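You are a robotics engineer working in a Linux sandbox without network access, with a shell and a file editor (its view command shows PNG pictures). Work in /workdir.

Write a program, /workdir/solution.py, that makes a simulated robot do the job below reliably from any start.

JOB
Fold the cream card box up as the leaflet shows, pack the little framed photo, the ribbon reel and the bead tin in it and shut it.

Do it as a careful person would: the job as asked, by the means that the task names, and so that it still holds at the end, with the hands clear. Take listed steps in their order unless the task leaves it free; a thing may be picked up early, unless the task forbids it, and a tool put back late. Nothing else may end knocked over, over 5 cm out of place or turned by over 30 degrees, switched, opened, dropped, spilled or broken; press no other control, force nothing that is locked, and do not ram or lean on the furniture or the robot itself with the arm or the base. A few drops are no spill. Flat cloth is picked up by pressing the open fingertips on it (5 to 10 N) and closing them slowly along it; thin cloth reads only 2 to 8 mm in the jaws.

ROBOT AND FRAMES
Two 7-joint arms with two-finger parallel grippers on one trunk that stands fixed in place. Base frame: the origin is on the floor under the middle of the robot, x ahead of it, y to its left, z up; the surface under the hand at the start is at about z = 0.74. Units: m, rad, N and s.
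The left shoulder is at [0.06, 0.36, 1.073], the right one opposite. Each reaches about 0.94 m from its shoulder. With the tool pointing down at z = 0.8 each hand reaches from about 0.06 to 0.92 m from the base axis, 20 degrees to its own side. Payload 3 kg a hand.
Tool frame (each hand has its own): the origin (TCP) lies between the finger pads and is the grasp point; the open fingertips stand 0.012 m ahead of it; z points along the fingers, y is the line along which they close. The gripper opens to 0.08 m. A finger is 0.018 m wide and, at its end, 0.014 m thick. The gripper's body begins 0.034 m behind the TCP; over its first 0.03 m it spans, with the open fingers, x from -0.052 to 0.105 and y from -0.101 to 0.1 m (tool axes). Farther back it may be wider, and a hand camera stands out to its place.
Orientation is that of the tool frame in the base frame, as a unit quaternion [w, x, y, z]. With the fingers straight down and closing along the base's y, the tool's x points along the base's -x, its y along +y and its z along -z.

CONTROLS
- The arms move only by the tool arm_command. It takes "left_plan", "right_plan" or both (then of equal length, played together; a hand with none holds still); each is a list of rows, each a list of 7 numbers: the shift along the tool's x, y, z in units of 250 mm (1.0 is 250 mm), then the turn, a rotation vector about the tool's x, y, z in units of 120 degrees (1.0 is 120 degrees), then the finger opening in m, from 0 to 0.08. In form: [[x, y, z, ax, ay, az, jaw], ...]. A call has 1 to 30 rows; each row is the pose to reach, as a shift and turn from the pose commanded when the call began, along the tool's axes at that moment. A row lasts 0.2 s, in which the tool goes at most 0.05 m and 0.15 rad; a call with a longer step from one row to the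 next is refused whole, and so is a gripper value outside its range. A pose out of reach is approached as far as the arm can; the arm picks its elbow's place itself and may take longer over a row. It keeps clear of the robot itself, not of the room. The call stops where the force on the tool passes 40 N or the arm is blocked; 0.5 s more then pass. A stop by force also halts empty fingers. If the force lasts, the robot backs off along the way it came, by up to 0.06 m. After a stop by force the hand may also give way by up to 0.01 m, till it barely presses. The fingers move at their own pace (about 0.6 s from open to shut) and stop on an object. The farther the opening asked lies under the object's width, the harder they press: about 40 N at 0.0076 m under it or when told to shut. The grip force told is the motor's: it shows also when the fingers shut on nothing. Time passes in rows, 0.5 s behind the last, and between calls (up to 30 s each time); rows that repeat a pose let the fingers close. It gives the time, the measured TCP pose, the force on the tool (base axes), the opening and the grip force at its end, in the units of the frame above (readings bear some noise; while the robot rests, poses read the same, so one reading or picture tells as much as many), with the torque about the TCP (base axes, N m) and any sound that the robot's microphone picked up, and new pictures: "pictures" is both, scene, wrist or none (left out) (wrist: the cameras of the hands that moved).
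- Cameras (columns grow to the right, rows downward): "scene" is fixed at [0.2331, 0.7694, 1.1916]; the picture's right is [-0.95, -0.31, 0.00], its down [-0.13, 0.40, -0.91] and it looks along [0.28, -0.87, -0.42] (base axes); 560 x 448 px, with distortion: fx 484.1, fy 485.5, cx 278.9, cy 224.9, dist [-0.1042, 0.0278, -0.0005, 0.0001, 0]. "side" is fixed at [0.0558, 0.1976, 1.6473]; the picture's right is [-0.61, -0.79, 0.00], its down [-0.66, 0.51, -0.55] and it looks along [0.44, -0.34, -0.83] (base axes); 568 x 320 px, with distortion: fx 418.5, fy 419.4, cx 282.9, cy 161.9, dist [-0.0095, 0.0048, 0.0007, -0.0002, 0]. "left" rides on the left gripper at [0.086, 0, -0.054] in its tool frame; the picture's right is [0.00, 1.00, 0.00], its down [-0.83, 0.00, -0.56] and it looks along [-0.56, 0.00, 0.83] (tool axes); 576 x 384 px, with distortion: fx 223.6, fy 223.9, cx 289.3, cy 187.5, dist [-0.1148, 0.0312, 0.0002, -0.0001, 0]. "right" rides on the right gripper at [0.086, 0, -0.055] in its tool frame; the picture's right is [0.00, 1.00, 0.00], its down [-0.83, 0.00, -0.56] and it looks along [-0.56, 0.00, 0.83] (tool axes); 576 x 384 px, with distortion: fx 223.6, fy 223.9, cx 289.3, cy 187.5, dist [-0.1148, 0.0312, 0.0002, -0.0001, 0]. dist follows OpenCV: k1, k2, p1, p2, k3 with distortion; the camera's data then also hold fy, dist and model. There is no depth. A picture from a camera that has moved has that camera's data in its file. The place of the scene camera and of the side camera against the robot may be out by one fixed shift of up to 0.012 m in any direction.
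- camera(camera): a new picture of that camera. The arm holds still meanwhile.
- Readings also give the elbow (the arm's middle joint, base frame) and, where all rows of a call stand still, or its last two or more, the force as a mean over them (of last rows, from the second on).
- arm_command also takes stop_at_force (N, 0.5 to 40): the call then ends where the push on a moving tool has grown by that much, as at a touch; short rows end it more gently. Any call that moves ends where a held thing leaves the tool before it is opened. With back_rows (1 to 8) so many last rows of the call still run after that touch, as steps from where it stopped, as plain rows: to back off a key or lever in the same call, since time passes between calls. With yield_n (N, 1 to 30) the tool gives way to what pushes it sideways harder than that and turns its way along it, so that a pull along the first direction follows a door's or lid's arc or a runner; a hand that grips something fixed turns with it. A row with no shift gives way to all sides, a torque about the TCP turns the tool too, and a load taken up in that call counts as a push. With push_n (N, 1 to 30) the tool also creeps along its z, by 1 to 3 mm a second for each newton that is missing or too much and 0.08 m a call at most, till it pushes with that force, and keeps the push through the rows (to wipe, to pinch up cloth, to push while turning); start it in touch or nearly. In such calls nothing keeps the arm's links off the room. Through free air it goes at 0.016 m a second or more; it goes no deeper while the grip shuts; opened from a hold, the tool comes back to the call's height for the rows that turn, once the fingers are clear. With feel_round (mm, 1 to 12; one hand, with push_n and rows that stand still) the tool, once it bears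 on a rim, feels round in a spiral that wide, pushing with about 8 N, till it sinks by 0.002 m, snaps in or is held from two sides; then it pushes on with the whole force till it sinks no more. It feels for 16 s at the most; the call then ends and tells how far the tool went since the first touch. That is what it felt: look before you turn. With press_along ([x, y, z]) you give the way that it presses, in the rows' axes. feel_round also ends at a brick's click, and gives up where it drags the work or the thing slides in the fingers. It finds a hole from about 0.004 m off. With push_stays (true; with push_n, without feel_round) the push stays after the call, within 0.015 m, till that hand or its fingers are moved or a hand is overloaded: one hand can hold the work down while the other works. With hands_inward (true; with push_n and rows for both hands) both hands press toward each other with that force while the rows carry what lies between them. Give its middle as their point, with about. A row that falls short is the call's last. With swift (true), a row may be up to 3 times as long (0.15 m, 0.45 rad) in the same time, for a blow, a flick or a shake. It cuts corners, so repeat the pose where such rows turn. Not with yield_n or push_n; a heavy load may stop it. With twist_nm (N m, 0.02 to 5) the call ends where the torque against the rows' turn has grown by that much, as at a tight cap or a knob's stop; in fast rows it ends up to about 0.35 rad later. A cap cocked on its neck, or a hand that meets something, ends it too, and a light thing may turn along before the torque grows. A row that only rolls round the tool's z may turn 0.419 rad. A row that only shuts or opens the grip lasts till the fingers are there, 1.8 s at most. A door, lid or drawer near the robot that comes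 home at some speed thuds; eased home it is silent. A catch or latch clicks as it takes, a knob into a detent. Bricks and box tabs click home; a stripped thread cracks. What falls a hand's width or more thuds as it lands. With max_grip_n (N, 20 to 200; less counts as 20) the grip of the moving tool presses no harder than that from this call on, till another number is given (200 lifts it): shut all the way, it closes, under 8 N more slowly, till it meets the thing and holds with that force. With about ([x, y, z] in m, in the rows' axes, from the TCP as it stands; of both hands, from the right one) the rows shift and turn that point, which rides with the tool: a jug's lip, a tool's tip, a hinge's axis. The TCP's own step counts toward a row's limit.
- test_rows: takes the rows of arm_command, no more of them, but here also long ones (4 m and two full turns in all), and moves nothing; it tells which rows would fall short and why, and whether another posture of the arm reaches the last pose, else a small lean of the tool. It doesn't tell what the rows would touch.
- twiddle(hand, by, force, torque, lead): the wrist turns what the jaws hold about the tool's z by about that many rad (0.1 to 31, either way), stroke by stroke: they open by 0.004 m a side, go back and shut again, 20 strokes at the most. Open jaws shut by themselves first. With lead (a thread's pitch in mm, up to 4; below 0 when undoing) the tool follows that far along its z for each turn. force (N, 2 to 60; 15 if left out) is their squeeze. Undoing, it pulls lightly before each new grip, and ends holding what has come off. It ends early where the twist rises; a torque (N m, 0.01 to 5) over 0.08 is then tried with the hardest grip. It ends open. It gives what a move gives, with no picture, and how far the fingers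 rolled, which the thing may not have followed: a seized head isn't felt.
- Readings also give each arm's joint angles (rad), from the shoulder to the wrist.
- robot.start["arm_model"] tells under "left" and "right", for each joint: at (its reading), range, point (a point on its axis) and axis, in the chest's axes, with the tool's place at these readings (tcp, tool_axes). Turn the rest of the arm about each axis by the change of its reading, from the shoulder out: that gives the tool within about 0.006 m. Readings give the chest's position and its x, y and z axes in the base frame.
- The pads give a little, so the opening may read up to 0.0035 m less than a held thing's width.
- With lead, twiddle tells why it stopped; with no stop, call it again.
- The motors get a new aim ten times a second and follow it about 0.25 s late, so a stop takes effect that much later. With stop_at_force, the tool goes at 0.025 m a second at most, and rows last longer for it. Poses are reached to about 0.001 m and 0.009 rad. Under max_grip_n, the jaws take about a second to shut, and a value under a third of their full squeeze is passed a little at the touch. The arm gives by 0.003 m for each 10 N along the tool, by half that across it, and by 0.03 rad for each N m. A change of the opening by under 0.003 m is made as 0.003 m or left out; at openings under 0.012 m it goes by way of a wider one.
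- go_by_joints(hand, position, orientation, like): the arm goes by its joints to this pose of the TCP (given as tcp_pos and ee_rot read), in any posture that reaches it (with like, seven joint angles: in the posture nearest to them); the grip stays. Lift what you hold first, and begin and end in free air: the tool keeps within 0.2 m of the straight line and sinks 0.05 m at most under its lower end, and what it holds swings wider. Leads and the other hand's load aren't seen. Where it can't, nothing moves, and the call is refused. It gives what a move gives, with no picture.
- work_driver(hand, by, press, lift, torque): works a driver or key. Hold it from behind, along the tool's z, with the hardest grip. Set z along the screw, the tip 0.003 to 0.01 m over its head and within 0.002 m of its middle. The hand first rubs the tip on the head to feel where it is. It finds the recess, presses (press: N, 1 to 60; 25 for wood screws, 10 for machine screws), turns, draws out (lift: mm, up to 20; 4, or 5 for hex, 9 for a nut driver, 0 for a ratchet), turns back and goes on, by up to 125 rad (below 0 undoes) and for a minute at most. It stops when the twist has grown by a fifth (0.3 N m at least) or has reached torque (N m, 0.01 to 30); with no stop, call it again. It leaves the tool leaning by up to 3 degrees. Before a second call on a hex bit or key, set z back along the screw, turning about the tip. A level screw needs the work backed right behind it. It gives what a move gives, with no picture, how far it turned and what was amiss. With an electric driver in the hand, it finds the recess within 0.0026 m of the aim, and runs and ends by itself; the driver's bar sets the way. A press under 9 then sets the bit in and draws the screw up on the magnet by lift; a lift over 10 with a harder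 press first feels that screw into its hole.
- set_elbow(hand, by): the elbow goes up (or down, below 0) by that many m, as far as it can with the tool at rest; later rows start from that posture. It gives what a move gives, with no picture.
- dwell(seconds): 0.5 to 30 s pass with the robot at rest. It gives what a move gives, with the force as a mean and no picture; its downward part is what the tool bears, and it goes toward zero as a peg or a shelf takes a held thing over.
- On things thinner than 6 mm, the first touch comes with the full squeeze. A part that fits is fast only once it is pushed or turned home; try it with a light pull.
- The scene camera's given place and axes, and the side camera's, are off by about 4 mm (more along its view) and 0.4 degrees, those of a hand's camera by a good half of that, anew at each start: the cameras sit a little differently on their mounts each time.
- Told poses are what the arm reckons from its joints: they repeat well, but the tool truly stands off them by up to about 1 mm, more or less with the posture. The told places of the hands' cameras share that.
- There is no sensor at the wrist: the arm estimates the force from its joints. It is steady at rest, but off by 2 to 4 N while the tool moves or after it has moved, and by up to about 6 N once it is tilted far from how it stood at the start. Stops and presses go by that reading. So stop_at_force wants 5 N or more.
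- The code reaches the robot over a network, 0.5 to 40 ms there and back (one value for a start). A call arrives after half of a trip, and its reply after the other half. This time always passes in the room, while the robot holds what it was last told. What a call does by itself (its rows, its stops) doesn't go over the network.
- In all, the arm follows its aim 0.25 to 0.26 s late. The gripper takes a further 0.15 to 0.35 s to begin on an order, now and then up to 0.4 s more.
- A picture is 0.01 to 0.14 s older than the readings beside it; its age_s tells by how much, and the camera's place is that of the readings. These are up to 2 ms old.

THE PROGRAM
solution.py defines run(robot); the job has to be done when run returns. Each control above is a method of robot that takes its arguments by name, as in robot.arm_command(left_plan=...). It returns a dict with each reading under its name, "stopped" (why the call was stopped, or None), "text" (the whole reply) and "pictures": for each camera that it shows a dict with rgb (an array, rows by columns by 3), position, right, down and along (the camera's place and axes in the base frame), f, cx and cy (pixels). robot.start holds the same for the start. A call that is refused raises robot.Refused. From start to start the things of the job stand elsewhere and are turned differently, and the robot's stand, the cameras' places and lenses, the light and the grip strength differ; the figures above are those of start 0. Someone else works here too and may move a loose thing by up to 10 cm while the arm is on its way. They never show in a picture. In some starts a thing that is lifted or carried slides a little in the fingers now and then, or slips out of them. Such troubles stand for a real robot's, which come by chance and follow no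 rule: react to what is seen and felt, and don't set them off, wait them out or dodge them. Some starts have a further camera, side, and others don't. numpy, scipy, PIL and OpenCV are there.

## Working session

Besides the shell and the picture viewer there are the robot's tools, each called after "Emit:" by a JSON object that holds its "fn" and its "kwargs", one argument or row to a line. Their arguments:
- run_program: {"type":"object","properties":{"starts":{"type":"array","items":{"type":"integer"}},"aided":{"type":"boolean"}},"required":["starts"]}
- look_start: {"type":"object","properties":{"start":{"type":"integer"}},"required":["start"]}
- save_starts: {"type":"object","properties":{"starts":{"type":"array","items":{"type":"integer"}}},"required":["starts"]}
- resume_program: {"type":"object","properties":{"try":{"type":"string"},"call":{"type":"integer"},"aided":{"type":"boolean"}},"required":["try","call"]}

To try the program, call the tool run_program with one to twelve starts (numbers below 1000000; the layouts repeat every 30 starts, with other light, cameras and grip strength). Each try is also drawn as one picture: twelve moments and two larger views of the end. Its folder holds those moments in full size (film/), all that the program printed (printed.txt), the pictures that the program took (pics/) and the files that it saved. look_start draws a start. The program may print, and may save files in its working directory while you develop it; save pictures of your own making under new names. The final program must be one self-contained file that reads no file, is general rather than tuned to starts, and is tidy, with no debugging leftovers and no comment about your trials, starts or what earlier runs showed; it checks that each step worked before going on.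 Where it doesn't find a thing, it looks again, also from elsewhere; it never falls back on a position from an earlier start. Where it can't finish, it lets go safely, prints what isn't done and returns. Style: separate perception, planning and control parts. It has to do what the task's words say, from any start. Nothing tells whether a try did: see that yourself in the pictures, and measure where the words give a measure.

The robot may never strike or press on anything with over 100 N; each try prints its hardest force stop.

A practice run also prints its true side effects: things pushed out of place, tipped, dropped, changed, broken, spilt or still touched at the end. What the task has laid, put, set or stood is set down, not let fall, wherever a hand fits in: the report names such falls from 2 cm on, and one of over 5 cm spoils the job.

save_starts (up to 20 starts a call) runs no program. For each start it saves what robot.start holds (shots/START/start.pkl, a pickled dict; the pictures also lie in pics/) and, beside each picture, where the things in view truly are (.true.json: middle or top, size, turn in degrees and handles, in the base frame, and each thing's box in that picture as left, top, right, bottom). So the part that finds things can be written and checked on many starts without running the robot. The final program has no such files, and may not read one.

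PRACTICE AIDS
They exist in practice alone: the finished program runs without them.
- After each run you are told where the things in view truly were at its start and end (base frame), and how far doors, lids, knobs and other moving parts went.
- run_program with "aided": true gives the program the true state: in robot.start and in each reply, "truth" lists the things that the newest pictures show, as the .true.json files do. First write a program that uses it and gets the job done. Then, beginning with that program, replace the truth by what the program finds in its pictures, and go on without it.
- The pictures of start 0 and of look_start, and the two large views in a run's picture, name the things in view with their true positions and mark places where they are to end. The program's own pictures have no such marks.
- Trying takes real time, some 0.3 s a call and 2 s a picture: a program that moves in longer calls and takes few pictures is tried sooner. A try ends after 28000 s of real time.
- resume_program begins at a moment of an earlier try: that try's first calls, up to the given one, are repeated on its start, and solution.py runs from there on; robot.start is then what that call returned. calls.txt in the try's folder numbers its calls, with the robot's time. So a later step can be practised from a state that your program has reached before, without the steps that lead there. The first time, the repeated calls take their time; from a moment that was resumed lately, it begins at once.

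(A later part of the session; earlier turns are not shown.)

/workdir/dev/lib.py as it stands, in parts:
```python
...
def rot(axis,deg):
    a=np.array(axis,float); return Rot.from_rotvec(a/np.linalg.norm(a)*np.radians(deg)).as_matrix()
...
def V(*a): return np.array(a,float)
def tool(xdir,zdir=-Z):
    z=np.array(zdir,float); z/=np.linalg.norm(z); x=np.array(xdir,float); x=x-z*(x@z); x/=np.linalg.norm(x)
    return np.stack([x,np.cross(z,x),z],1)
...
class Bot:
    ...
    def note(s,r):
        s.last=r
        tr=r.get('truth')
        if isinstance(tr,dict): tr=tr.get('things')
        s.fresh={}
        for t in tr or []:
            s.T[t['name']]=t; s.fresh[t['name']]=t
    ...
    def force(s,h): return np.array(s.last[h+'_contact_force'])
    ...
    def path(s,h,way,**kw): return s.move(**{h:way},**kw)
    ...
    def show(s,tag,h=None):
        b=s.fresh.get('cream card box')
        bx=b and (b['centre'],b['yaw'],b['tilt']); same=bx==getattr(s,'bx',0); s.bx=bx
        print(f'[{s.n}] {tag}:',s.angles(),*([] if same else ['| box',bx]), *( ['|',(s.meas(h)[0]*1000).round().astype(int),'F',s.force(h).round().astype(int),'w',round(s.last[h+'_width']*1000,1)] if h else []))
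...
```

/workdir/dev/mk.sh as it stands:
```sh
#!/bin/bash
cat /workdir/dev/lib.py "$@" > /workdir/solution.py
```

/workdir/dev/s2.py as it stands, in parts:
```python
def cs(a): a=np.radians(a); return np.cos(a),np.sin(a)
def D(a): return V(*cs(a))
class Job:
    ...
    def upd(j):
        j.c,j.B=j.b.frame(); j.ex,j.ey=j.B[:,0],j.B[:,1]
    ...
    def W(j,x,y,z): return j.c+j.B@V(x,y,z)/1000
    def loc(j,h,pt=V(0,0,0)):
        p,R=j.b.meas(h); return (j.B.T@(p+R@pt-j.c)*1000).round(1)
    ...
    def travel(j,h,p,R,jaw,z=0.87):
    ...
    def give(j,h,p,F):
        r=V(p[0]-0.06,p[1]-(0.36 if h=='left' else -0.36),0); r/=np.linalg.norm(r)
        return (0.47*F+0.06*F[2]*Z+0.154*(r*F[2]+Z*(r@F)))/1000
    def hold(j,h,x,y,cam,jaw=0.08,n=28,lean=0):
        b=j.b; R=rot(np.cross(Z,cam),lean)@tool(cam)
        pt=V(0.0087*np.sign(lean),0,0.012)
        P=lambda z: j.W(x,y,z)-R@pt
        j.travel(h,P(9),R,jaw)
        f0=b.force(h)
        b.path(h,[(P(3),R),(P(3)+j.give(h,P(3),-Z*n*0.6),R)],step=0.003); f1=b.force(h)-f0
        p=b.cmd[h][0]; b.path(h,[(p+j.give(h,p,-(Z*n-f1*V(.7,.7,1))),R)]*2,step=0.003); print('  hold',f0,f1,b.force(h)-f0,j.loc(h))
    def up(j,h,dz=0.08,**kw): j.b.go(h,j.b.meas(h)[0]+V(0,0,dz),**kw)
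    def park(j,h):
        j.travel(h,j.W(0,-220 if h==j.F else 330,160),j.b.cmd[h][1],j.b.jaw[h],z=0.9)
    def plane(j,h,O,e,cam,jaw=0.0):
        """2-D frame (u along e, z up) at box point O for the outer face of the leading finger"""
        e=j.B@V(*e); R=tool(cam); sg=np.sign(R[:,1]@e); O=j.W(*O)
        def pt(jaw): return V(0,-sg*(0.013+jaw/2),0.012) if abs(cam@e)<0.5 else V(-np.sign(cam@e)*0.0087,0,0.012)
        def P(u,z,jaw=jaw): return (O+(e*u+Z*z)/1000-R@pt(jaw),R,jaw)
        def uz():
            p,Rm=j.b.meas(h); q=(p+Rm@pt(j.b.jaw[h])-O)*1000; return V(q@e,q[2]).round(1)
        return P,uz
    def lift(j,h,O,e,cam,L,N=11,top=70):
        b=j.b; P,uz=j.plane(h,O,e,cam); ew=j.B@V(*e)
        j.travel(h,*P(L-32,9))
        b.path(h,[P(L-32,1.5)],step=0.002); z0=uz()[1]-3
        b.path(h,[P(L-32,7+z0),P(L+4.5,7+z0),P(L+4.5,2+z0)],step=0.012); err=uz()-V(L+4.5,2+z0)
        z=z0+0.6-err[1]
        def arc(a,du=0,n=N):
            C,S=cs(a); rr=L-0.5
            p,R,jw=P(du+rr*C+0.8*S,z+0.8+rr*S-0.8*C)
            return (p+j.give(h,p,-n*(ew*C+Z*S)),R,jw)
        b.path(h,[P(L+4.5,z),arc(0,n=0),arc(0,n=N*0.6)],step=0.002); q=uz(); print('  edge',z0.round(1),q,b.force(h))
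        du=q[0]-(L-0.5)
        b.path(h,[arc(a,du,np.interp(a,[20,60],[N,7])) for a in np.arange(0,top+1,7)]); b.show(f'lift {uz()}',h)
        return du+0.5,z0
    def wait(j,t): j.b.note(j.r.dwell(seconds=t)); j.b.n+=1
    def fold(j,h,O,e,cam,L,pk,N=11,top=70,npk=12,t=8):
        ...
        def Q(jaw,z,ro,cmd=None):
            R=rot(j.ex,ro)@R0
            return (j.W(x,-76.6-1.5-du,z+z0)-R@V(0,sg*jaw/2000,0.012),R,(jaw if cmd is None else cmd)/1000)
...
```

```bash
cd /workdir; cat >> dev/s2.py <<'EOF'
    def edge(j,u,z,lean=0,side=-1,x=0,jaw=0.0):
        """lid hand, camera outward; the fingertip's front (-1) or rear (+1) edge at (u,z) from the back hinge"""
        cam=j.ey; R=rot(np.cross(Z,cam),lean)@tool(cam)
        return (j.W(x,76.5+u,z)-R@V(side*0.0087,0,0.012),R,jaw)
    def lidpt(j,B,L,r,Fl=None):
        q=V(0,1.5)+45.2*D(B)
        if Fl is None: return q+r*D(B+L)+1.5*D(B+L-90)
        return q+142.9*D(B+L)+r*D(B+L+Fl)+1.5*D(B+L+Fl-90)
    def back(j):
        b=j.b; h=j.Bk; j.upd()
        du,z0=j.lift(h,(0,264.6,0),(0,1,0),j.near*j.ex,37.4); j.wait(4)
        P,uz=j.plane(h,(0,264.6,0),(0,1,0),j.near*j.ex)
        b.path(h,[P(22,48),P(48,48)]); b.show('off',h)
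        E=j.edge; Q=j.lidpt
        b.path(h,[E(236,48),E(234,12),E(232,4)],free=True); b.show('under',h)
        for w in ([(0,0,34),(2,1,40)],[(6,2,42),(12,4,42)],[(18,7,42),(25,10,42)],[(30,12,42),(35,15,42)]):
            b.path(h,[E(*(Q(B,L,37.4,F)-V(0,16))) for B,L,F in w]); b.show(f'{w[-1]}',h)
        b.path(h,[E(*Q(42,18,18,40),10),E(*Q(50,20,15,38),20)]); b.show('a',h)
        b.path(h,[E(*Q(56,21,10,34),30),E(*Q(62,22,3,30),40)]); b.show('b',h)
        for B,L,r in ((66,20,125),(72,17,90),(80,14,60),(86,12,40),(90,9,30)):
            b.path(h,[E(*Q(B,L,r),45)]); b.show(f'{B,L,r}',h)
        b.cam('scene')
        b.path(h,[E(*Q(80,5,70),45),E(*Q(65,5,120),45),E(*Q(50,5,140),45),E(*Q(35,5,150),45),E(215,120,45)]); b.show('rest',h)
        b.path(h,[E(235,150,20),E(215,250,0),E(60,250,0,1)],free=True)
        for aa in ((75,65,55),(45,35,25),(15,8,3.2)):
            b.path(h,[E(*(V(0,1.5)+205*D(a)),0,1) for a in aa]); b.show(f'flat {aa[-1]}',h)
    def wing(j,s,pk=156):
        j.upd()
        j.fold(j.Bk,(s*82,230,0),(s,0,0),j.ey,36.5,pk,npk=7)
    def flap(j,pk=130):
        b=j.b; h=j.Bk; j.upd(); E=j.edge
        def A(a,r=None):
            r=r or np.interp(a,[90,130],[24,30]); return E(*(V(188.1,1.5)+r*D(a)+1.5*D(a-90)+V(max(0,90-a)*0.12,0)))
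        j.travel(h,*E(234,8))
        b.path(h,[A(a) for a in np.linspace(20,pk,12)]+[A(pk)]); b.show('peak',h); j.wait(8)
        b.path(h,[A(a) for a in np.linspace(pk,50,8)]+[A(50,60)]); b.show('flap',h)
EOF
cat > dev/e6.py <<'EOF'
def run(robot):
    j=Job(robot); b=j.b
    j.park(j.Bk); j.upd(); j.hold(j.F,0,-30,-j.ey,n=22)
    j.back()
    j.up(j.F,0.1); b.show('F off'); j.upd()
    j.hold(j.F,0,94,j.near*j.ex,n=28); b.show('held')
    j.up(j.Bk,0.08); b.show('Bk off')
    for s in (j.near,-j.near): j.wing(s)
    j.flap()
    j.park(j.Bk); j.park(j.F); b.cam('scene'); b.show('end')
EOF
sh dev/mk.sh dev/s2.py dev/e6.py
```

```text
(no output)
```

Emit:
{"fn": "resume_program", "kwargs": {
  "try": "043_start5",
  "call": 106,
  "aided": true
}}

```text
start 5: the program ran to its end; ended at 399 s after 58 calls; force stops 0; side effects: none; picture: runs/044_start5/film.png
truly, at the start (base frame, m): cream card box middle [0.512, -0.013, 0.741], turned -177.0 degrees; little framed photo middle [0.645, 0.23, 0.748], turned -71.0 degrees; cream card box inside top [0.512, -0.014, 0.743], turned -177.0 degrees; ribbon reel middle [0.509, 0.235, 0.749], turned -103.0 degrees; bead tin middle [0.553, -0.365, 0.749], turned -85.0 degrees; cream card box lid middle [0.521, -0.206, 0.741], turned to 0.0 degrees (shut 90.0, open 0.0); cream card box right lid wing middle [0.422, -0.213, 0.741], turned to 0.0 degrees (shut 90.0, open 0.0); cream card box back wall middle [0.516, -0.112, 0.741], turned to -0.0 degrees (shut 90.0, open 0.0); cream card box lid flap middle [0.525, -0.295, 0.741], turned to 0.0 degrees (shut 90.0, open 0.0); cream card box right back ear middle [0.408, -0.117, 0.741], turned to 0.0 degrees (shut 90.0, open 0.0); cream card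 box left front ear middle [0.616, 0.094, 0.741], turned to -0.0 degrees (shut 90.0, open 0.0); cream card box inner wall middle [0.504, 0.138, 0.741], turned to 0.0 degrees (shut 90.0, open 0.0); cream card box left lid wing middle [0.62, -0.204, 0.741], turned to 0.0 degrees (shut 90.0, open 0.0); cream card box wall top middle [0.506, 0.112, 0.741], turned to -0.0 degrees (shut 90.0, open 0.0); cream card box front wall middle [0.507, 0.086, 0.741], turned to -0.0 degrees (shut 90.0, open 0.0); cream card box left back ear middle [0.625, -0.106, 0.741], turned to 0.0 degrees (shut 90.0, open 0.0)
truly, at the end (base frame, m): cream card box middle [0.509, -0.008, 0.742], turned -177.0 degrees; little framed photo middle [0.645, 0.23, 0.748], turned -71.0 degrees; cream card box inside top [0.509, -0.01, 0.743], turned -177.0 degrees; ribbon reel middle [0.509, 0.235, 0.749], turned -103.0 degrees; bead tin middle [0.556, -0.373, 0.749], turned -81.0 degrees; cream card box lid flap middle [0.524, -0.291, 0.742], turned to 0.3 degrees (shut 90.0, open 0.0); cream card box wall top middle [0.505, 0.065, 0.787], turned to 85.5 degrees (shut 90.0, open 0.0); cream card box front wall middle [0.505, 0.069, 0.764], turned to 89.4 degrees (shut 90.0, open 0.0); cream card box inner wall middle [0.505, 0.061, 0.765], turned to 93.5 degrees (shut 90.0, open 0.0); cream card box lid middle [0.52, -0.201, 0.742], turned to -0.0 degrees (shut 90.0, open 0.0); cream card box right lid wing middle [0.421, -0.209, 0.742], turned to -0.0 degrees (shut 90.0, open 0.0); cream card box left lid wing middle [0.619, -0.199, 0.742], turned to -0.0 degrees (shut 90.0, open 0.0); cardboard base middle [0.608, -0.512, 0.745], turned 70.0 degrees; cream card box right side middle [0.423,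 -0.013, 0.764], turned to 89.5 degrees (shut 90.0, open 0.0); cream card box left side middle [0.596, -0.004, 0.764], turned to 89.5 degrees (shut 90.0, open 0.0); cream card box back wall middle [0.514, -0.107, 0.742], turned to 0.0 degrees (shut 90.0, open 0.0)
truly, parts that move: cream card box lid turns from 90 (shut) to 0 (open) degrees: 0 at the start, -0.3 to 0.1 on the way, -0 at the end; cream card box right lid wing turns from 90 (shut) to 0 (open) degrees: 0 at the start, 0 to 0.2 on the way, -0 at the end; cream card box back wall turns from 90 (shut) to 0 (open) degrees: -0 at the start, -0.1 to 0.3 on the way, 0 at the end; cream card box lid flap turns from 90 (shut) to 0 (open) degrees: 0 at the start, 0 to 0.3 on the way, 0.3 at the end; cream card box right back ear turns from 90 (shut) to 0 (open) degrees: 0 at the start, 0 to 93.2 on the way, 93.1 at the end; cream card box left front ear turns from 90 (shut) to 0 (open) degrees: -0 at the start, -0 to -0 on the way, -0 at the end; cream card box inner wall turns from 90 (shut) to 0 (open) degrees: 0 at the start, 0 to 100.5 on the way, 93.5 at the end; cream card box left lid wing turns from 90 (shut) to 0 (open) degrees: 0 at the start, 0 to 0.3 on the way, -0 at the end
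9] F [-1  0 -1] w 0.0
[21] (72, 17, 90): Rs=90 Ls=90 RBe=93 LBe=92 F=89 T=86 I=94 | [ 516 -120  876] F [-2  0  0] w 0.0
[22] (80, 14, 60): Rs=90 Ls=90 RBe=93 LBe=92 F=89 T=86 I=94 | [ 516 -109  848] F [-1 -1  0] w 0.0
[23] (86, 12, 40): Rs=90 Ls=90 RBe=93 LBe=92 F=89 T=86 I=94 | [ 515 -103  828] F [-1  0  0] w 0.0
[24] (90, 9, 30): Rs=90 Ls=90 RBe=93 LBe=92 F=89 T=86 I=94 | [ 514 -100  818] F [0 1 1] w 0.0
[26] rest: Rs=90 Ls=90 RBe=93 LBe=92 F=89 T=86 I=94 | [ 526 -318  862] F [-1  0  0] w 0.0
[28] flat 55: Rs=90 Ls=90 RBe=93 LBe=92 F=89 T=86 I=94 | [ 520 -199  922] F [-1  1 -1] w 0.0
[29] flat 25: Rs=90 Ls=90 RBe=93 LBe=92 F=89 T=86 I=94 | [ 523 -265  841] F [-2 -1  0] w 0.0
[30] flat 3.2: Rs=90 Ls=90 RBe=93 LBe=92 F=89 T=86 I=94 | [ 524 -284  765] F [-2  1 -1] w 0.0
[31] F off: Rs=90 Ls=90 RBe=93 LBe=92 F=89 T=86 I=94
   ! 32 left hand out of reach, approached as far as the arm can: row 10 (row 10: the arm would meet the other arm; short by 0.004 m and 0.105 rad)
   ! 33 left hand out of reach, approached as far as the arm can: row 2 (row 2: the arm would meet the other arm; short by 0.005 m and 0.017 rad)
   ! 34 left hand out of reach, approached as far as the arm can: row 1 (row 1: the arm would meet the other arm; short by 0.003 m and 0.087 rad)
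  hold [ 0.  -1.5  1.9] [-0.3  0.5 -0.3] [-0.4  0.5 -0.3] [  0.1  13.6 130.1]
[34] held: Rs=90 Ls=90 RBe=93 LBe=92 F=89 T=86 I=94
[35] Bk off: Rs=90 Ls=90 RBe=93 LBe=92 F=89 T=86 I=94
  edge 0.3 [33.3  2.3] [-1.4 -0.5 -0.4]
[40] lift [10.  32.2]: Rs=90 Ls=90 RBe=93 LBe=92 F=89 T=86 I=94 | box ([0.512, -0.01, 0.742], -175.0, 0) | [ 417 -246  784] F [-1  0  0] w 0.0
[41] peak: Rs=90 Ls=90 RBe=93 LBe=92 F=89 T=86 I=94 | [ 458 -244  766] F [0 0 0] w 0.0
[42] held: Rs=90 Ls=90 RBe=93 LBe=92 F=89 T=86 I=94 | [ 458 -244  766] F [0 0 0] w 0.0
[43] folded: Rs=90 Ls=90 RBe=93 LBe=92 F=89 T=86 I=94
  edge 0.3 [33.2  0.5] [-0.9  1.3 -0.9]
[48] lift [ 8.8 31.7]: Rs=90 Ls=90 RBe=93 LBe=92 F=89 T=86 I=94 | box ([0.509, -0.008, 0.742], -177.0, 0) | [ 636 -230  784] F [0 0 0] w 0.0
[49] peak: Rs=90 Ls=90 RBe=93 LBe=92 F=89 T=86 I=94 | [ 594 -234  765] F [-2 -1  0] w 0.0
[50] held: Rs=90 Ls=90 RBe=93 LBe=92 F=89 T=86 I=94 | [ 594 -234  765] F [-1 -1  0] w 0.0
[51] folded: Rs=90 Ls=90 RBe=93 LBe=92 F=89 T=86 I=94
[53] peak: Rs=90 Ls=90 RBe=93 LBe=92 F=89 T=86 I=94 | [ 523 -263  778] F [-1  0 -2] w 0.0
[55] flap: Rs=90 Ls=90 RBe=93 LBe=92 F=89 T=86 I=94 | [ 525 -326  798] F [ 0  0 -1] w 0.0
[58] end: Rs=90 Ls=90 F=89 T=86 I=94
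```

```bash
cd /workdir; head -14 runs/044_start5/printed.txt | cut -c1-220
```

```text
  hold [ 0.8 -0.4  1.2] [ 1.6  0.7 12.2] [-0.9  0.8 23.9] [ -0.1 -29.8  15. ]
  edge 0.3 [36.9  1. ] [-1.2 -6.   0.2]
[10] lift [12.6 32.3]: Rs=90 Ls=90 RBe=93 LBe=92 F=89 T=86 I=94 | box ([0.51, -0.01, 0.741], -177.0, 0) | [ 524 -303  784] F [-1  0  0] w 0.0
[12] off: Rs=90 Ls=90 RBe=93 LBe=92 F=89 T=86 I=94 | box ([0.51, -0.011, 0.741], -177.0, 0) | [ 527 -338  800] F [-1  0  0] w 0.0
[13] under: Rs=90 Ls=90 RBe=93 LBe=92 F=89 T=86 I=94 | [ 526 -330  756] F [-1  0  0] w 0.0
[14] (2, 1, 40): Rs=90 Ls=90 RBe=93 LBe=92 F=89 T=86 I=94 | [ 526 -314  771] F [-1  0  0] w 0.0
[15] (12, 4, 42): Rs=90 Ls=90 RBe=93 LBe=92 F=89 T=86 I=94 | [ 525 -301  817] F [ 0 -1 -1] w 0.0
[16] (25, 10, 42): Rs=90 Ls=90 RBe=93 LBe=92 F=89 T=86 I=94 | [ 524 -266  875] F [-1 -2  0] w 0.0
[17] (35, 15, 42): Rs=90 Ls=90 RBe=93 LBe=92 F=89 T=86 I=94 | [ 521 -227  910] F [-2  0  0] w 0.0
[18] a: Rs=90 Ls=90 RBe=93 LBe=92 F=89 T=86 I=94 | [ 519 -175  933] F [-1  0  0] w 0.0
[19] b: Rs=90 Ls=90 RBe=93 LBe=92 F=89 T=86 I=94 | [ 517 -139  930] F [-1  0  0] w 0.0
[20] (66, 20, 125): Rs=90 Ls=90 RBe=93 LBe=92 F=89 T=86 I=94 | [ 517 -132  909] F [-1  0 -1] w 0.0
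[21] (72, 17, 90): Rs=90 Ls=90 RBe=93 LBe=92 F=89 T=86 I=94 | [ 516 -120  876] F [-2  0  0] w 0.0
[22] (80, 14, 60): Rs=90 Ls=90 RBe=93 LBe=92 F=89 T=86 I=94 | [ 516 -109  848] F [-1 -1  0] w 0.0
```

View /workdir/runs/044_start5/film.png

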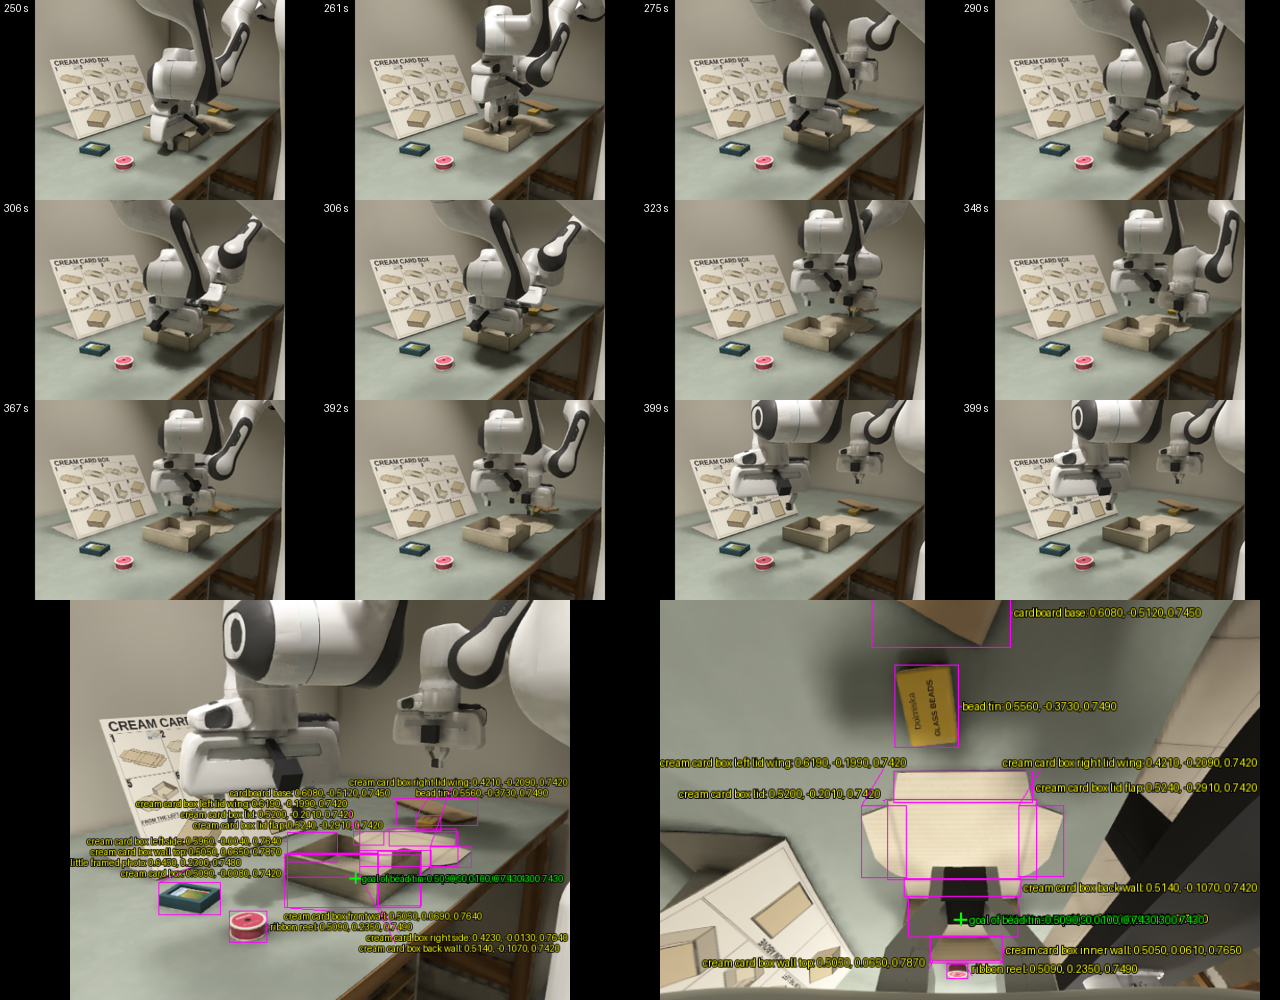

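```bash
cd /workdir; cat > dev/e6.py <<'EOF'
def run(robot):
    j=Job(robot); b=j.b; h=j.Bk; L=37.4; N=11
    P,uz=j.plane(h,(0,264.6,0),(0,1,0),j.near*j.ex); ew=j.ey
    print(j.c,j.loc(j.F),b.force(j.F))
    j.travel(h,*P(L-32,9))
    b.path(h,[P(L-32,1.5)],step=0.002); z0=uz()[1]-3; print(uz(),b.force(h))
    b.path(h,[P(L-32,7+z0),P(L+4.5,7+z0),P(L+4.5,2+z0)],step=0.012); err=uz()-V(L+4.5,2+z0)
    z=z0+0.6-err[1]; print(err)
    def arc(a,du=0,n=N):
        C,S=cs(a); rr=L-0.5
        p,R,jw=P(du+rr*C+0.8*S,z+0.8+rr*S-0.8*C)
        return (p+j.give(h,p,-n*(ew*C+Z*S)),R,jw)
    def sh(t): print(t,uz(),b.force(h),j.loc(j.F),b.force(j.F),b.fresh.get('cream card box',{}).get('centre'),[b.fresh.get('cream card box '+k,{}).get('now') for k in ('back wall','lid','lid flap')])
    b.path(h,[P(L+4.5,z),arc(0,n=0)],step=0.002); sh('n0')
    b.path(h,[arc(0,n=N*0.6)],step=0.002); q=uz(); sh('n6'); du=q[0]-(L-0.5)
    for a in (0,2,4,7,10,14,21,28): b.path(h,[arc(a,du)]); sh(a)
EOF
sh dev/mk.sh dev/s2.py dev/e6.py; sed -n 105,118p runs/044_start5/calls.txt
```

```text
105 260.1 s arm_command
106 261.0 s arm_command
107 264.4 s arm_command
108 268.9 s arm_command
109 270.6 s arm_command
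110 271.7 s arm_command
111 274.8 s arm_command
112 278.1 s arm_command
113 279.4 s arm_command
114 281.2 s arm_command
115 282.9 s arm_command
116 285.6 s arm_command
117 290.1 s dwell
118 291.0 s arm_command
```

Emit:
{"fn": "resume_program", "kwargs": {
  "try": "044_start5",
  "call": 111,
  "aided": true
}}

```text
start 5: the program ran to its end; ended at 289 s after 13 calls; force stops 0; side effects: gb box is still touched; gb box flap is still touched; picture: runs/045_start5/film.png
truly, at the start (base frame, m): cream card box middle [0.512, -0.013, 0.741], turned -177.0 degrees; little framed photo middle [0.645, 0.23, 0.748], turned -71.0 degrees; cream card box inside top [0.512, -0.014, 0.743], turned -177.0 degrees; ribbon reel middle [0.509, 0.235, 0.749], turned -103.0 degrees; bead tin middle [0.553, -0.365, 0.749], turned -85.0 degrees; cream card box lid middle [0.521, -0.206, 0.741], turned to 0.0 degrees (shut 90.0, open 0.0); cream card box right lid wing middle [0.422, -0.213, 0.741], turned to 0.0 degrees (shut 90.0, open 0.0); cream card box back wall middle [0.516, -0.112, 0.741], turned to -0.0 degrees (shut 90.0, open 0.0); cream card box lid flap middle [0.525, -0.295, 0.741], turned to 0.0 degrees (shut 90.0, open 0.0); cream card box right back ear middle [0.408, -0.117, 0.741], turned to 0.0 degrees (shut 90.0, open 0.0); cream card box left front ear middle [0.616, 0.094, 0.741], turned to -0.0 degrees (shut 90.0, open 0.0); cream card box inner wall middle [0.504, 0.138, 0.741], turned to 0.0 degrees (shut 90.0, open 0.0); cream card box left lid wing middle [0.62, -0.204, 0.741], turned to 0.0 degrees (shut 90.0, open 0.0); cream card box wall top middle [0.506, 0.112, 0.741], turned to -0.0 degrees (shut 90.0, open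 0.0); cream card box front wall middle [0.507, 0.086, 0.741], turned to -0.0 degrees (shut 90.0, open 0.0); cream card box left back ear middle [0.625, -0.106, 0.741], turned to 0.0 degrees (shut 90.0, open 0.0)
truly, at the end (base frame, m): cream card box middle [0.51, -0.012, 0.741], turned -177.0 degrees; little framed photo middle [0.645, 0.23, 0.748], turned -71.0 degrees; cream card box inside top [0.51, -0.014, 0.743], turned -177.0 degrees; ribbon reel middle [0.509, 0.235, 0.749], turned -103.0 degrees; bead tin middle [0.556, -0.374, 0.749], turned -81.0 degrees; cream card box lid flap middle [0.524, -0.294, 0.755], turned to -0.1 degrees (shut 90.0, open 0.0); cream card box inner wall middle [0.506, 0.057, 0.765], turned to 93.5 degrees (shut 90.0, open 0.0); cream card box front wall middle [0.506, 0.064, 0.764], turned to 89.4 degrees (shut 90.0, open 0.0); cream card box wall top middle [0.506, 0.061, 0.787], turned to 85.5 degrees (shut 90.0, open 0.0); cream card box right front ear middle [0.448, 0.058, 0.764], turned to 89.6 degrees (shut 90.0, open 0.0); cream card box left side middle [0.596, -0.008, 0.764], turned to 89.5 degrees (shut 90.0, open 0.0); cream card box right side middle [0.423, -0.017, 0.764], turned to 89.5 degrees (shut 90.0, open 0.0); cream card box right back ear middle [0.452, -0.087, 0.764], turned to 93.2 degrees (shut 90.0, open 0.0); cream card box left back ear middle [0.575, -0.081, 0.764], turned to 91.7 degrees (shut 90.0, open 0.0); cream card box lid middle [0.52, -0.205, 0.748], turned to 3.6 degrees (shut 90.0, open 0.0); cream card box back wall middle [0.515, -0.111, 0.742], turned to 0.9 degrees (shut 90.0, open 0.0)
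truly, parts that move: cream card box lid turns from 90 (shut) to 0 (open) degrees: 0 at the start, -0.1 to 3.6 on the way, 3.6 at the end; cream card box right lid wing turns from 90 (shut) to 0 (open) degrees: 0 at the start, 0 to 0 on the way, 0 at the end; cream card box back wall turns from 90 (shut) to 0 (open) degrees: -0 at the start, -0 to 0.9 on the way, 0.9 at the end; cream card box lid flap turns from 90 (shut) to 0 (open) degrees: 0 at the start, -0.1 to 0.1 on the way, -0.1 at the end; cream card box right back ear turns from 90 (shut) to 0 (open) degrees: 0 at the start, 0 to 93.2 on the way, 93.2 at the end; cream card box left front ear turns from 90 (shut) to 0 (open) degrees: -0 at the start, -0 to -0 on the way, -0 at the end; cream card box inner wall turns from 90 (shut) to 0 (open) degrees: 0 at the start, 0 to 93.5 on the way, 93.5 at the end; cream card box left lid wing turns from 90 (shut) to 0 (open) degrees: 0 at the start, 0 to 0.3 on the way, 0.3 at the end
[ 0.51  -0.013  0.74 ] [ -0.1 -29.8  14.8] [ 0.3 -0.2 24.3]
[5.5 3. ] [-1.5 -1.   4. ]
[0.3 0.5]
n0 [37.1  0.7] [-1.9 -0.1 -1.2] [ -0.1 -29.8  14.8] [-0.1  0.4 25. ] [0.51, -0.013, 0.741] [0.1, -0.1, -0.0]
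n6 [36.8  0.8] [-2.1 -5.9 -1.2] [ -0.1 -29.8  14.8] [-0.2  0.7 25.2] [0.51, -0.013, 0.741] [0.1, -0.1, -0.0]
0 [36.6  0.8] [-2.5 -9.2 -1. ] [ -0.1 -29.9  14.8] [-0.3  0.8 25.1] [0.51, -0.013, 0.741] [0.1, -0.1, -0.1]
2 [36.4  2.1] [ -1.3 -10.5  -1. ] [ -0.1 -29.9  14.8] [-0.6  1.2 25.7] [0.51, -0.013, 0.741] [0.3, 0.0, -0.1]
4 [36.4  2. ] [ -1.2 -10.3  -1.2] [ -0.1 -30.   14.8] [-0.3  1.2 25.3] [0.51, -0.013, 0.741] [0.3, 0.0, -0.1]
7 [36.3  4.2] [ -0.8 -10.4  -0.5] [ -0.1 -30.   14.8] [-0.3  1.4 25.2] [0.51, -0.013, 0.741] [0.5, 0.6, -0.1]
10 [36.3  5.9] [  0.  -11.4  -0.5] [ -0.1 -30.1  14.8] [-0.2  1.3 24.9] [0.51, -0.013, 0.741] [0.6, 0.9, -0.1]
14 [36.   8.3] [ -0.1 -12.   -0.9] [ -0.1 -30.1  14.8] [-0.4  1.5 25.2] [0.51, -0.013, 0.741] [0.7, 1.6, -0.1]
21 [35.7 11.8] [  0.9 -13.8   0.1] [ -0.1 -30.2  14.8] [-0.5  1.8 25.4] [0.51, -0.012, 0.741] [0.8, 2.5, -0.1]
28 [35.2 15.2] [ -0.2 -14.7   0.1] [ -0.1 -30.3  14.9] [ 0.5  2.9 27.9] [0.51, -0.012, 0.741] [0.9, 3.6, -0.1]
```

```bash
cd /workdir; python3 - <<'EOF'
s=open('dev/s2.py').read()
s=s.replace("for a in np.arange(0,top+1,7)])","for a in np.arange(0,top+1,7 if L<60 else 2.5)])")
a=s.index("        du,z0=j.lift(h,(0,264.6,0)"); b_=s.index("        for B,L,r in ((66")
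s=s[:a]+'''        du,z0=j.lift(h,(0,121.7,0),(0,1,0),j.near*j.ex,180.3,N=9,top=55); j.wait(4)
        P,uz=j.plane(h,(0,76.5,0),(0,1,0),j.near*j.ex)
        b.path(h,[P(175,155),P(240,150)]); b.show('off',h)
        E=j.edge; Q=j.lidpt
        b.path(h,[E(240,150),E(240,60,10),E(232,30,15)],free=True); b.show('under',h)
        for w in ([(0,12,172,15),(3,22,170,22)],[(10,28,168,30),(20,30,165,40)],[(32,30,155,45),(44,28,145,45)],[(55,25,135,45)]):
            b.path(h,[E(*Q(B,L,r),le) for B,L,r,le in w]); b.show(f'{w[-1]}',h)
'''+s[b_:]
s=s.replace("E(*Q(80,5,70),45),E(*Q(65,5,120),45),E(*Q(50,5,140),45),E(*Q(35,5,150),45),E(215,120,45)","E(*Q(80,12,70),45),E(*Q(65,15,120),45),E(*Q(45,15,150),45),E(*Q(28,12,160),45),E(230,110,45)")
s=s.replace("E(235,150,20),E(215,250,0),E(60,250,0,1)","E(245,150,20),E(215,250,0),E(20,250,0,1)").replace("((75,65,55),","((85,75,65,55),")
s=s.replace("205*D(a)),0,1)","200*D(a)),0,1)").replace("(15,8,3.2)","(15,8,2)")
s+='''
    def elb(j): print('   elbows',j.b.last['left_elbow'],j.b.last['right_elbow'],j.b.last['left_joint angles'],j.b.last['right_joint angles'])
'''
open('dev/s2.py','w').write(s)
EOF
cat > dev/e6.py <<'EOF'
def run(robot):
    j=Job(robot); b=j.b; j.elb()
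    j.back(); j.elb()
    j.up(j.F,0.1); b.show('F off'); j.upd(); j.elb(); b.cam('side')
EOF
sh dev/mk.sh dev/s2.py dev/e6.py
```

```text
(no output)
```

Emit:
{"fn": "resume_program", "kwargs": {
  "try": "044_start5",
  "call": 111,
  "aided": true
}}

```text
start 5: the program ran to its end; ended at 320 s after 25 calls; force stops 0; side effects: gb box flap is still touched; picture: runs/046_start5/film.png
truly, at the start (base frame, m): cream card box middle [0.512, -0.013, 0.741], turned -177.0 degrees; little framed photo middle [0.645, 0.23, 0.748], turned -71.0 degrees; cream card box inside top [0.512, -0.014, 0.743], turned -177.0 degrees; ribbon reel middle [0.509, 0.235, 0.749], turned -103.0 degrees; bead tin middle [0.553, -0.365, 0.749], turned -85.0 degrees; cream card box lid middle [0.521, -0.206, 0.741], turned to 0.0 degrees (shut 90.0, open 0.0); cream card box right lid wing middle [0.422, -0.213, 0.741], turned to 0.0 degrees (shut 90.0, open 0.0); cream card box back wall middle [0.516, -0.112, 0.741], turned to -0.0 degrees (shut 90.0, open 0.0); cream card box lid flap middle [0.525, -0.295, 0.741], turned to 0.0 degrees (shut 90.0, open 0.0); cream card box right back ear middle [0.408, -0.117, 0.741], turned to 0.0 degrees (shut 90.0, open 0.0); cream card box left front ear middle [0.616, 0.094, 0.741], turned to -0.0 degrees (shut 90.0, open 0.0); cream card box inner wall middle [0.504, 0.138, 0.741], turned to 0.0 degrees (shut 90.0, open 0.0); cream card box left lid wing middle [0.62, -0.204, 0.741], turned to 0.0 degrees (shut 90.0, open 0.0); cream card box wall top middle [0.506, 0.112, 0.741], turned to -0.0 degrees (shut 90.0, open 0.0); cream card box front wall middle [0.507, 0.086, 0.741], turned to -0.0 degrees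 (shut 90.0, open 0.0); cream card box left back ear middle [0.625, -0.106, 0.741], turned to 0.0 degrees (shut 90.0, open 0.0)
truly, at the end (base frame, m): cream card box middle [0.509, -0.012, 0.742], turned -177.0 degrees; little framed photo middle [0.645, 0.23, 0.748], turned -71.0 degrees; cream card box inside top [0.509, -0.014, 0.743], turned -177.0 degrees; ribbon reel middle [0.509, 0.235, 0.749], turned -103.0 degrees; bead tin middle [0.556, -0.374, 0.749], turned -81.0 degrees; cream card box lid flap middle [0.524, -0.295, 0.746], turned to 1.0 degrees (shut 90.0, open 0.0); cream card box wall top middle [0.505, 0.061, 0.787], turned to 85.5 degrees (shut 90.0, open 0.0); cream card box lid middle [0.519, -0.205, 0.744], turned to 2.7 degrees (shut 90.0, open 0.0); cream card box inner wall middle [0.505, 0.057, 0.765], turned to 93.5 degrees (shut 90.0, open 0.0); cream card box front wall middle [0.505, 0.064, 0.764], turned to 89.4 degrees (shut 90.0, open 0.0); cream card box right side middle [0.422, -0.017, 0.765], turned to 89.5 degrees (shut 90.0, open 0.0); cream card box left side middle [0.596, -0.008, 0.765], turned to 89.5 degrees (shut 90.0, open 0.0); cream card box left lid wing middle [0.619, -0.203, 0.744], turned to 0.3 degrees (shut 90.0, open 0.0); cream card box right lid wing middle [0.421, -0.214, 0.744], turned to 0.2 degrees (shut 90.0, open 0.0); cream card box right back ear middle [0.452, -0.087, 0.765], turned to 93.2 degrees (shut 90.0, open 0.0); cream card box left back ear middle [0.574, -0.081, 0.765], turned to 91.7 degrees (shut 90.0, open 0.0)
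truly, parts that move: cream card box lid turns from 90 (shut) to 0 (open) degrees: 0 at the start, -0.1 to 121.2 on the way, 2.7 at the end; cream card box right lid wing turns from 90 (shut) to 0 (open) degrees: 0 at the start, 0 to 0.2 on the way, 0.2 at the end; cream card box back wall turns from 90 (shut) to 0 (open) degrees: -0 at the start, -0 to 12.4 on the way, 0 at the end; cream card box lid flap turns from 90 (shut) to 0 (open) degrees: 0 at the start, 0 to 3.8 on the way, 1 at the end; cream card box right back ear turns from 90 (shut) to 0 (open) degrees: 0 at the start, 0 to 93.2 on the way, 93.2 at the end; cream card box left front ear turns from 90 (shut) to 0 (open) degrees: -0 at the start, -0 to -0 on the way, -0 at the end; cream card box inner wall turns from 90 (shut) to 0 (open) degrees: 0 at the start, 0 to 93.5 on the way, 93.5 at the end; cream card box left lid wing turns from 90 (shut) to 0 (open) degrees: 0 at the start, 0 to 0.3 on the way, 0.3 at the end
   elbows [0.3421, 0.3421, 1.2379] [0.1839, -0.4141, 1.37] [-0.138, 0.845, 0.747, 2.047, -0.981, 0.654, -0.239] [-0.948, 0.234, 0.997, 2.494, -0.37, 0.553, -0.976]
  edge 0.0 [179.7   0.7] [-3.3 -4.4 -0.9]
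[5] lift [103.3 147.7]: Rs=90 Ls=90 RBe=93 LBe=92 F=89 T=86 I=94 L=54 Fl=4 | box ([0.51, -0.013, 0.741], -177.0, 0) | [ 522 -251  900] F [-1 -6  7] w 0.0
[7] off: Rs=90 Ls=90 RBe=93 LBe=92 F=89 T=86 I=94 L=21 | box ([0.51, -0.012, 0.741], -177.0, 0) | [ 528 -341  902] F [-2  0 -1] w 0.0
[8] under: Rs=90 Ls=90 RBe=93 LBe=92 F=89 T=86 I=94 L=21 | box ([0.51, -0.013, 0.741], -177.0, 0) | [ 527 -332  780] F [0 0 0] w 0.0
[9] (3, 22, 170, 22): Rs=90 Ls=90 RBe=93 LBe=92 F=89 T=86 I=94 L=28 | [ 525 -302  822] F [ 0  1 -1] w 0.0
[10] (20, 30, 165, 40): Rs=90 Ls=90 RBe=93 LBe=92 F=89 T=86 I=94 B=8 L=45 | [ 523 -254  886] F [-2 -2 -1] w 0.0
[11] (44, 28, 145, 45): Rs=90 Ls=90 RBe=93 LBe=92 F=89 T=86 I=94 B=12 L=66 | [ 518 -182  913] F [-1  0 -1] w 0.0
[12] (55, 25, 135, 45): Rs=90 Ls=90 RBe=93 LBe=92 F=89 T=86 I=94 B=12 L=76 | [ 517 -155  914] F [ 0  0 -1] w 0.0
[13] (66, 20, 125): Rs=90 Ls=90 RBe=93 LBe=92 F=89 T=86 I=94 B=12 L=84 | [ 516 -133  910] F [-2  0  0] w 0.0
[14] (72, 17, 90): Rs=90 Ls=90 RBe=93 LBe=92 F=89 T=86 I=94 L=97 | [ 515 -122  876] F [-1 -1  0] w 0.0
[15] (80, 14, 60): Rs=90 Ls=90 RBe=93 F=89 T=86 I=94 B=8 L=105 | [ 515 -110  848] F [-1  0 -1] w 0.0
[16] (86, 12, 40): Rs=90 Ls=90 RBe=93 LBe=92 F=89 T=86 I=94 B=4 L=117 | [ 514 -103  829] F [-1  0  0] w 0.0
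[17] (90, 9, 30): Rs=90 Ls=90 RBe=93 LBe=92 F=89 T=86 I=94 B=3 L=121 | [ 513 -102  819] F [0 0 2] w 0.0
[19] rest: Rs=90 Ls=90 RBe=93 LBe=92 F=89 T=86 I=94 L=54 | [ 526 -334  853] F [-2  1  0] w 0.0
[21] flat 55: Rs=90 Ls=90 RBe=93 LBe=92 F=89 T=86 I=94 L=54 | [ 520 -196  917] F [ 0  0 -1] w 0.0
[22] flat 25: Rs=90 Ls=90 RBe=93 LBe=92 F=89 T=86 I=94 L=31 | [ 522 -260  838] F [0 0 0] w 0.0
[23] flat 2: Rs=90 Ls=90 RBe=93 LBe=92 F=89 T=86 I=94 | [ 523 -279  760] F [-1  1  0] w 0.0
   elbows [0.341, 0.3421, 1.238] [0.2401, -0.2099, 1.3] [-0.134, 0.843, 0.744, 2.047, -0.977, 0.651, -0.239] [-2.251, -0.578, 2.559, 2.384, 0.883, 0.398, -2.084]
[24] F off: Rs=90 Ls=90 RBe=93 LBe=92 F=89 T=86 I=94 L=3 | box ([0.509, -0.012, 0.742], -177.0, 0)
   elbows [0.303, 0.3611, 1.291] [0.24, -0.21, 1.3009] [-0.279, 0.668, 0.934, 2.128, -0.815, 0.756, -0.33] [-2.251, -0.576, 2.557, 2.386, 0.881, 0.398, -2.082]
```

```bash
cd /workdir; cat > dev/e6.py <<'EOF'
def run(robot):
    j=Job(robot); b=j.b; h=j.Bk; E=j.edge
    j.wait(15); b.show('held')
    b.path(h,[E(*(V(0,1.5)+200*D(a)),0,1) for a in (8,15,25,35,45,55,65,75)]); b.show('rel',h)
    j.wait(5); b.show('later'); j.elb()
    print(robot.start.keys())
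    r=robot.set_elbow(hand=h,by=-0.05); b.note(r); j.elb(); print(r['text'][-300:])
    r=robot.set_elbow(hand=h,by=0.2); b.note(r); j.elb(); print(r['text'][-300:])
EOF
sh dev/mk.sh dev/s2.py dev/e6.py; python3 -c "
import pickle
d=pickle.load(open('shots/5/start.pkl','rb')); import pprint; print(d.keys()); pprint.pprint(d['arm_model'],width=200,compact=True)"
```

```text
dict_keys(['stopped', 'text', 'clock', 'left_tcp_pos', 'left_ee_rot', 'left_contact_force', 'left_moment', 'left_width', 'left_grasp_force', 'left_joint angles', 'left_elbow', 'right_tcp_pos', 'right_ee_rot', 'right_contact_force', 'right_moment', 'right_width', 'right_grasp_force', 'right_joint angles', 'right_elbow', 'chest position', 'chest axes', 'pictures', 'arm_model'])
{'left': {'at': [0.16214, 0.06615, 0.08308, 2.07415, -0.00279, 1.0013, 0.24976],
          'axis': [[0.0, 0.0, -1.0], [0.1614, 0.9869, 0.0], [-0.0653, 0.0107, -0.9978], [0.2425, 0.9701, -0.0055], [-0.8164, 0.2071, 0.539], [0.244, 0.9698, -0.0031], [0.0005, 0.003, 1.0]],
          'point': [[0.06, 0.36, 0.0], [0.06, 0.36, 0.0], [0.0806, 0.3566, 0.3153], [0.1605, 0.3366, 0.3099], [0.5172, 0.2467, 0.1724], [0.5172, 0.2467, 0.1724], [0.6025, 0.2249, 0.0654]],
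          'range': [[-2.86234, 2.86234], [-1.72788, 1.72788], [-2.86234, 2.86234], [0.10472, 3.03687], [-2.86234, 2.86234], [-0.57596, 3.12414], [-3.64774, 2.07694]],
          'slides': [False, False, False, False, False, False, False],
          'tcp': [0.6025, 0.2246, -0.0346],
          'tool_axes': [[-1.0, -0.0033, 0.0005], [-0.0033, 1.0, -0.003], [-0.0005, -0.003, -1.0]]},
 'right': {'at': [0.18902, -0.25744, 0.1604, 2.4487, 0.04992, 0.94754, 0.31538],
           'axis': [[0.0, 0.0, 1.0], [-0.1879, 0.9822, 0.0], [-0.2501, -0.0479, 0.967], [-0.3372, 0.9406, -0.0407], [0.7722, 0.2516, -0.5835], [-0.3099, 0.9508, -0.0002], [0.0003, -0.0001, -1.0]],
           'point': [[0.06, -0.36, 0.0], [0.06, -0.36, 0.0], [-0.019, -0.3751, 0.3056], [0.0558, -0.3474, 0.3263], [0.3968, -0.232, 0.1692], [0.3968, -0.232, 0.1692], [0.4805, -0.2047, 0.0622]],
           'range': [[-2.86234, 2.86234], [-1.72788, 1.72788], [-2.86234, 2.86234], [0.10472, 3.03687], [-2.86234, 2.86234], [-0.57596, 3.12414], [-3.64774, 2.07694]],
           'slides': [False, False, False, False, False, False, False],
           'tcp': [0.4805, -0.2047, -0.0378],
           'tool_axes': [[-1.0, 0.0003, -0.0003], [0.0003, 1.0, -0.0001], [0.0003, -0.0001, -1.0]]}}
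```

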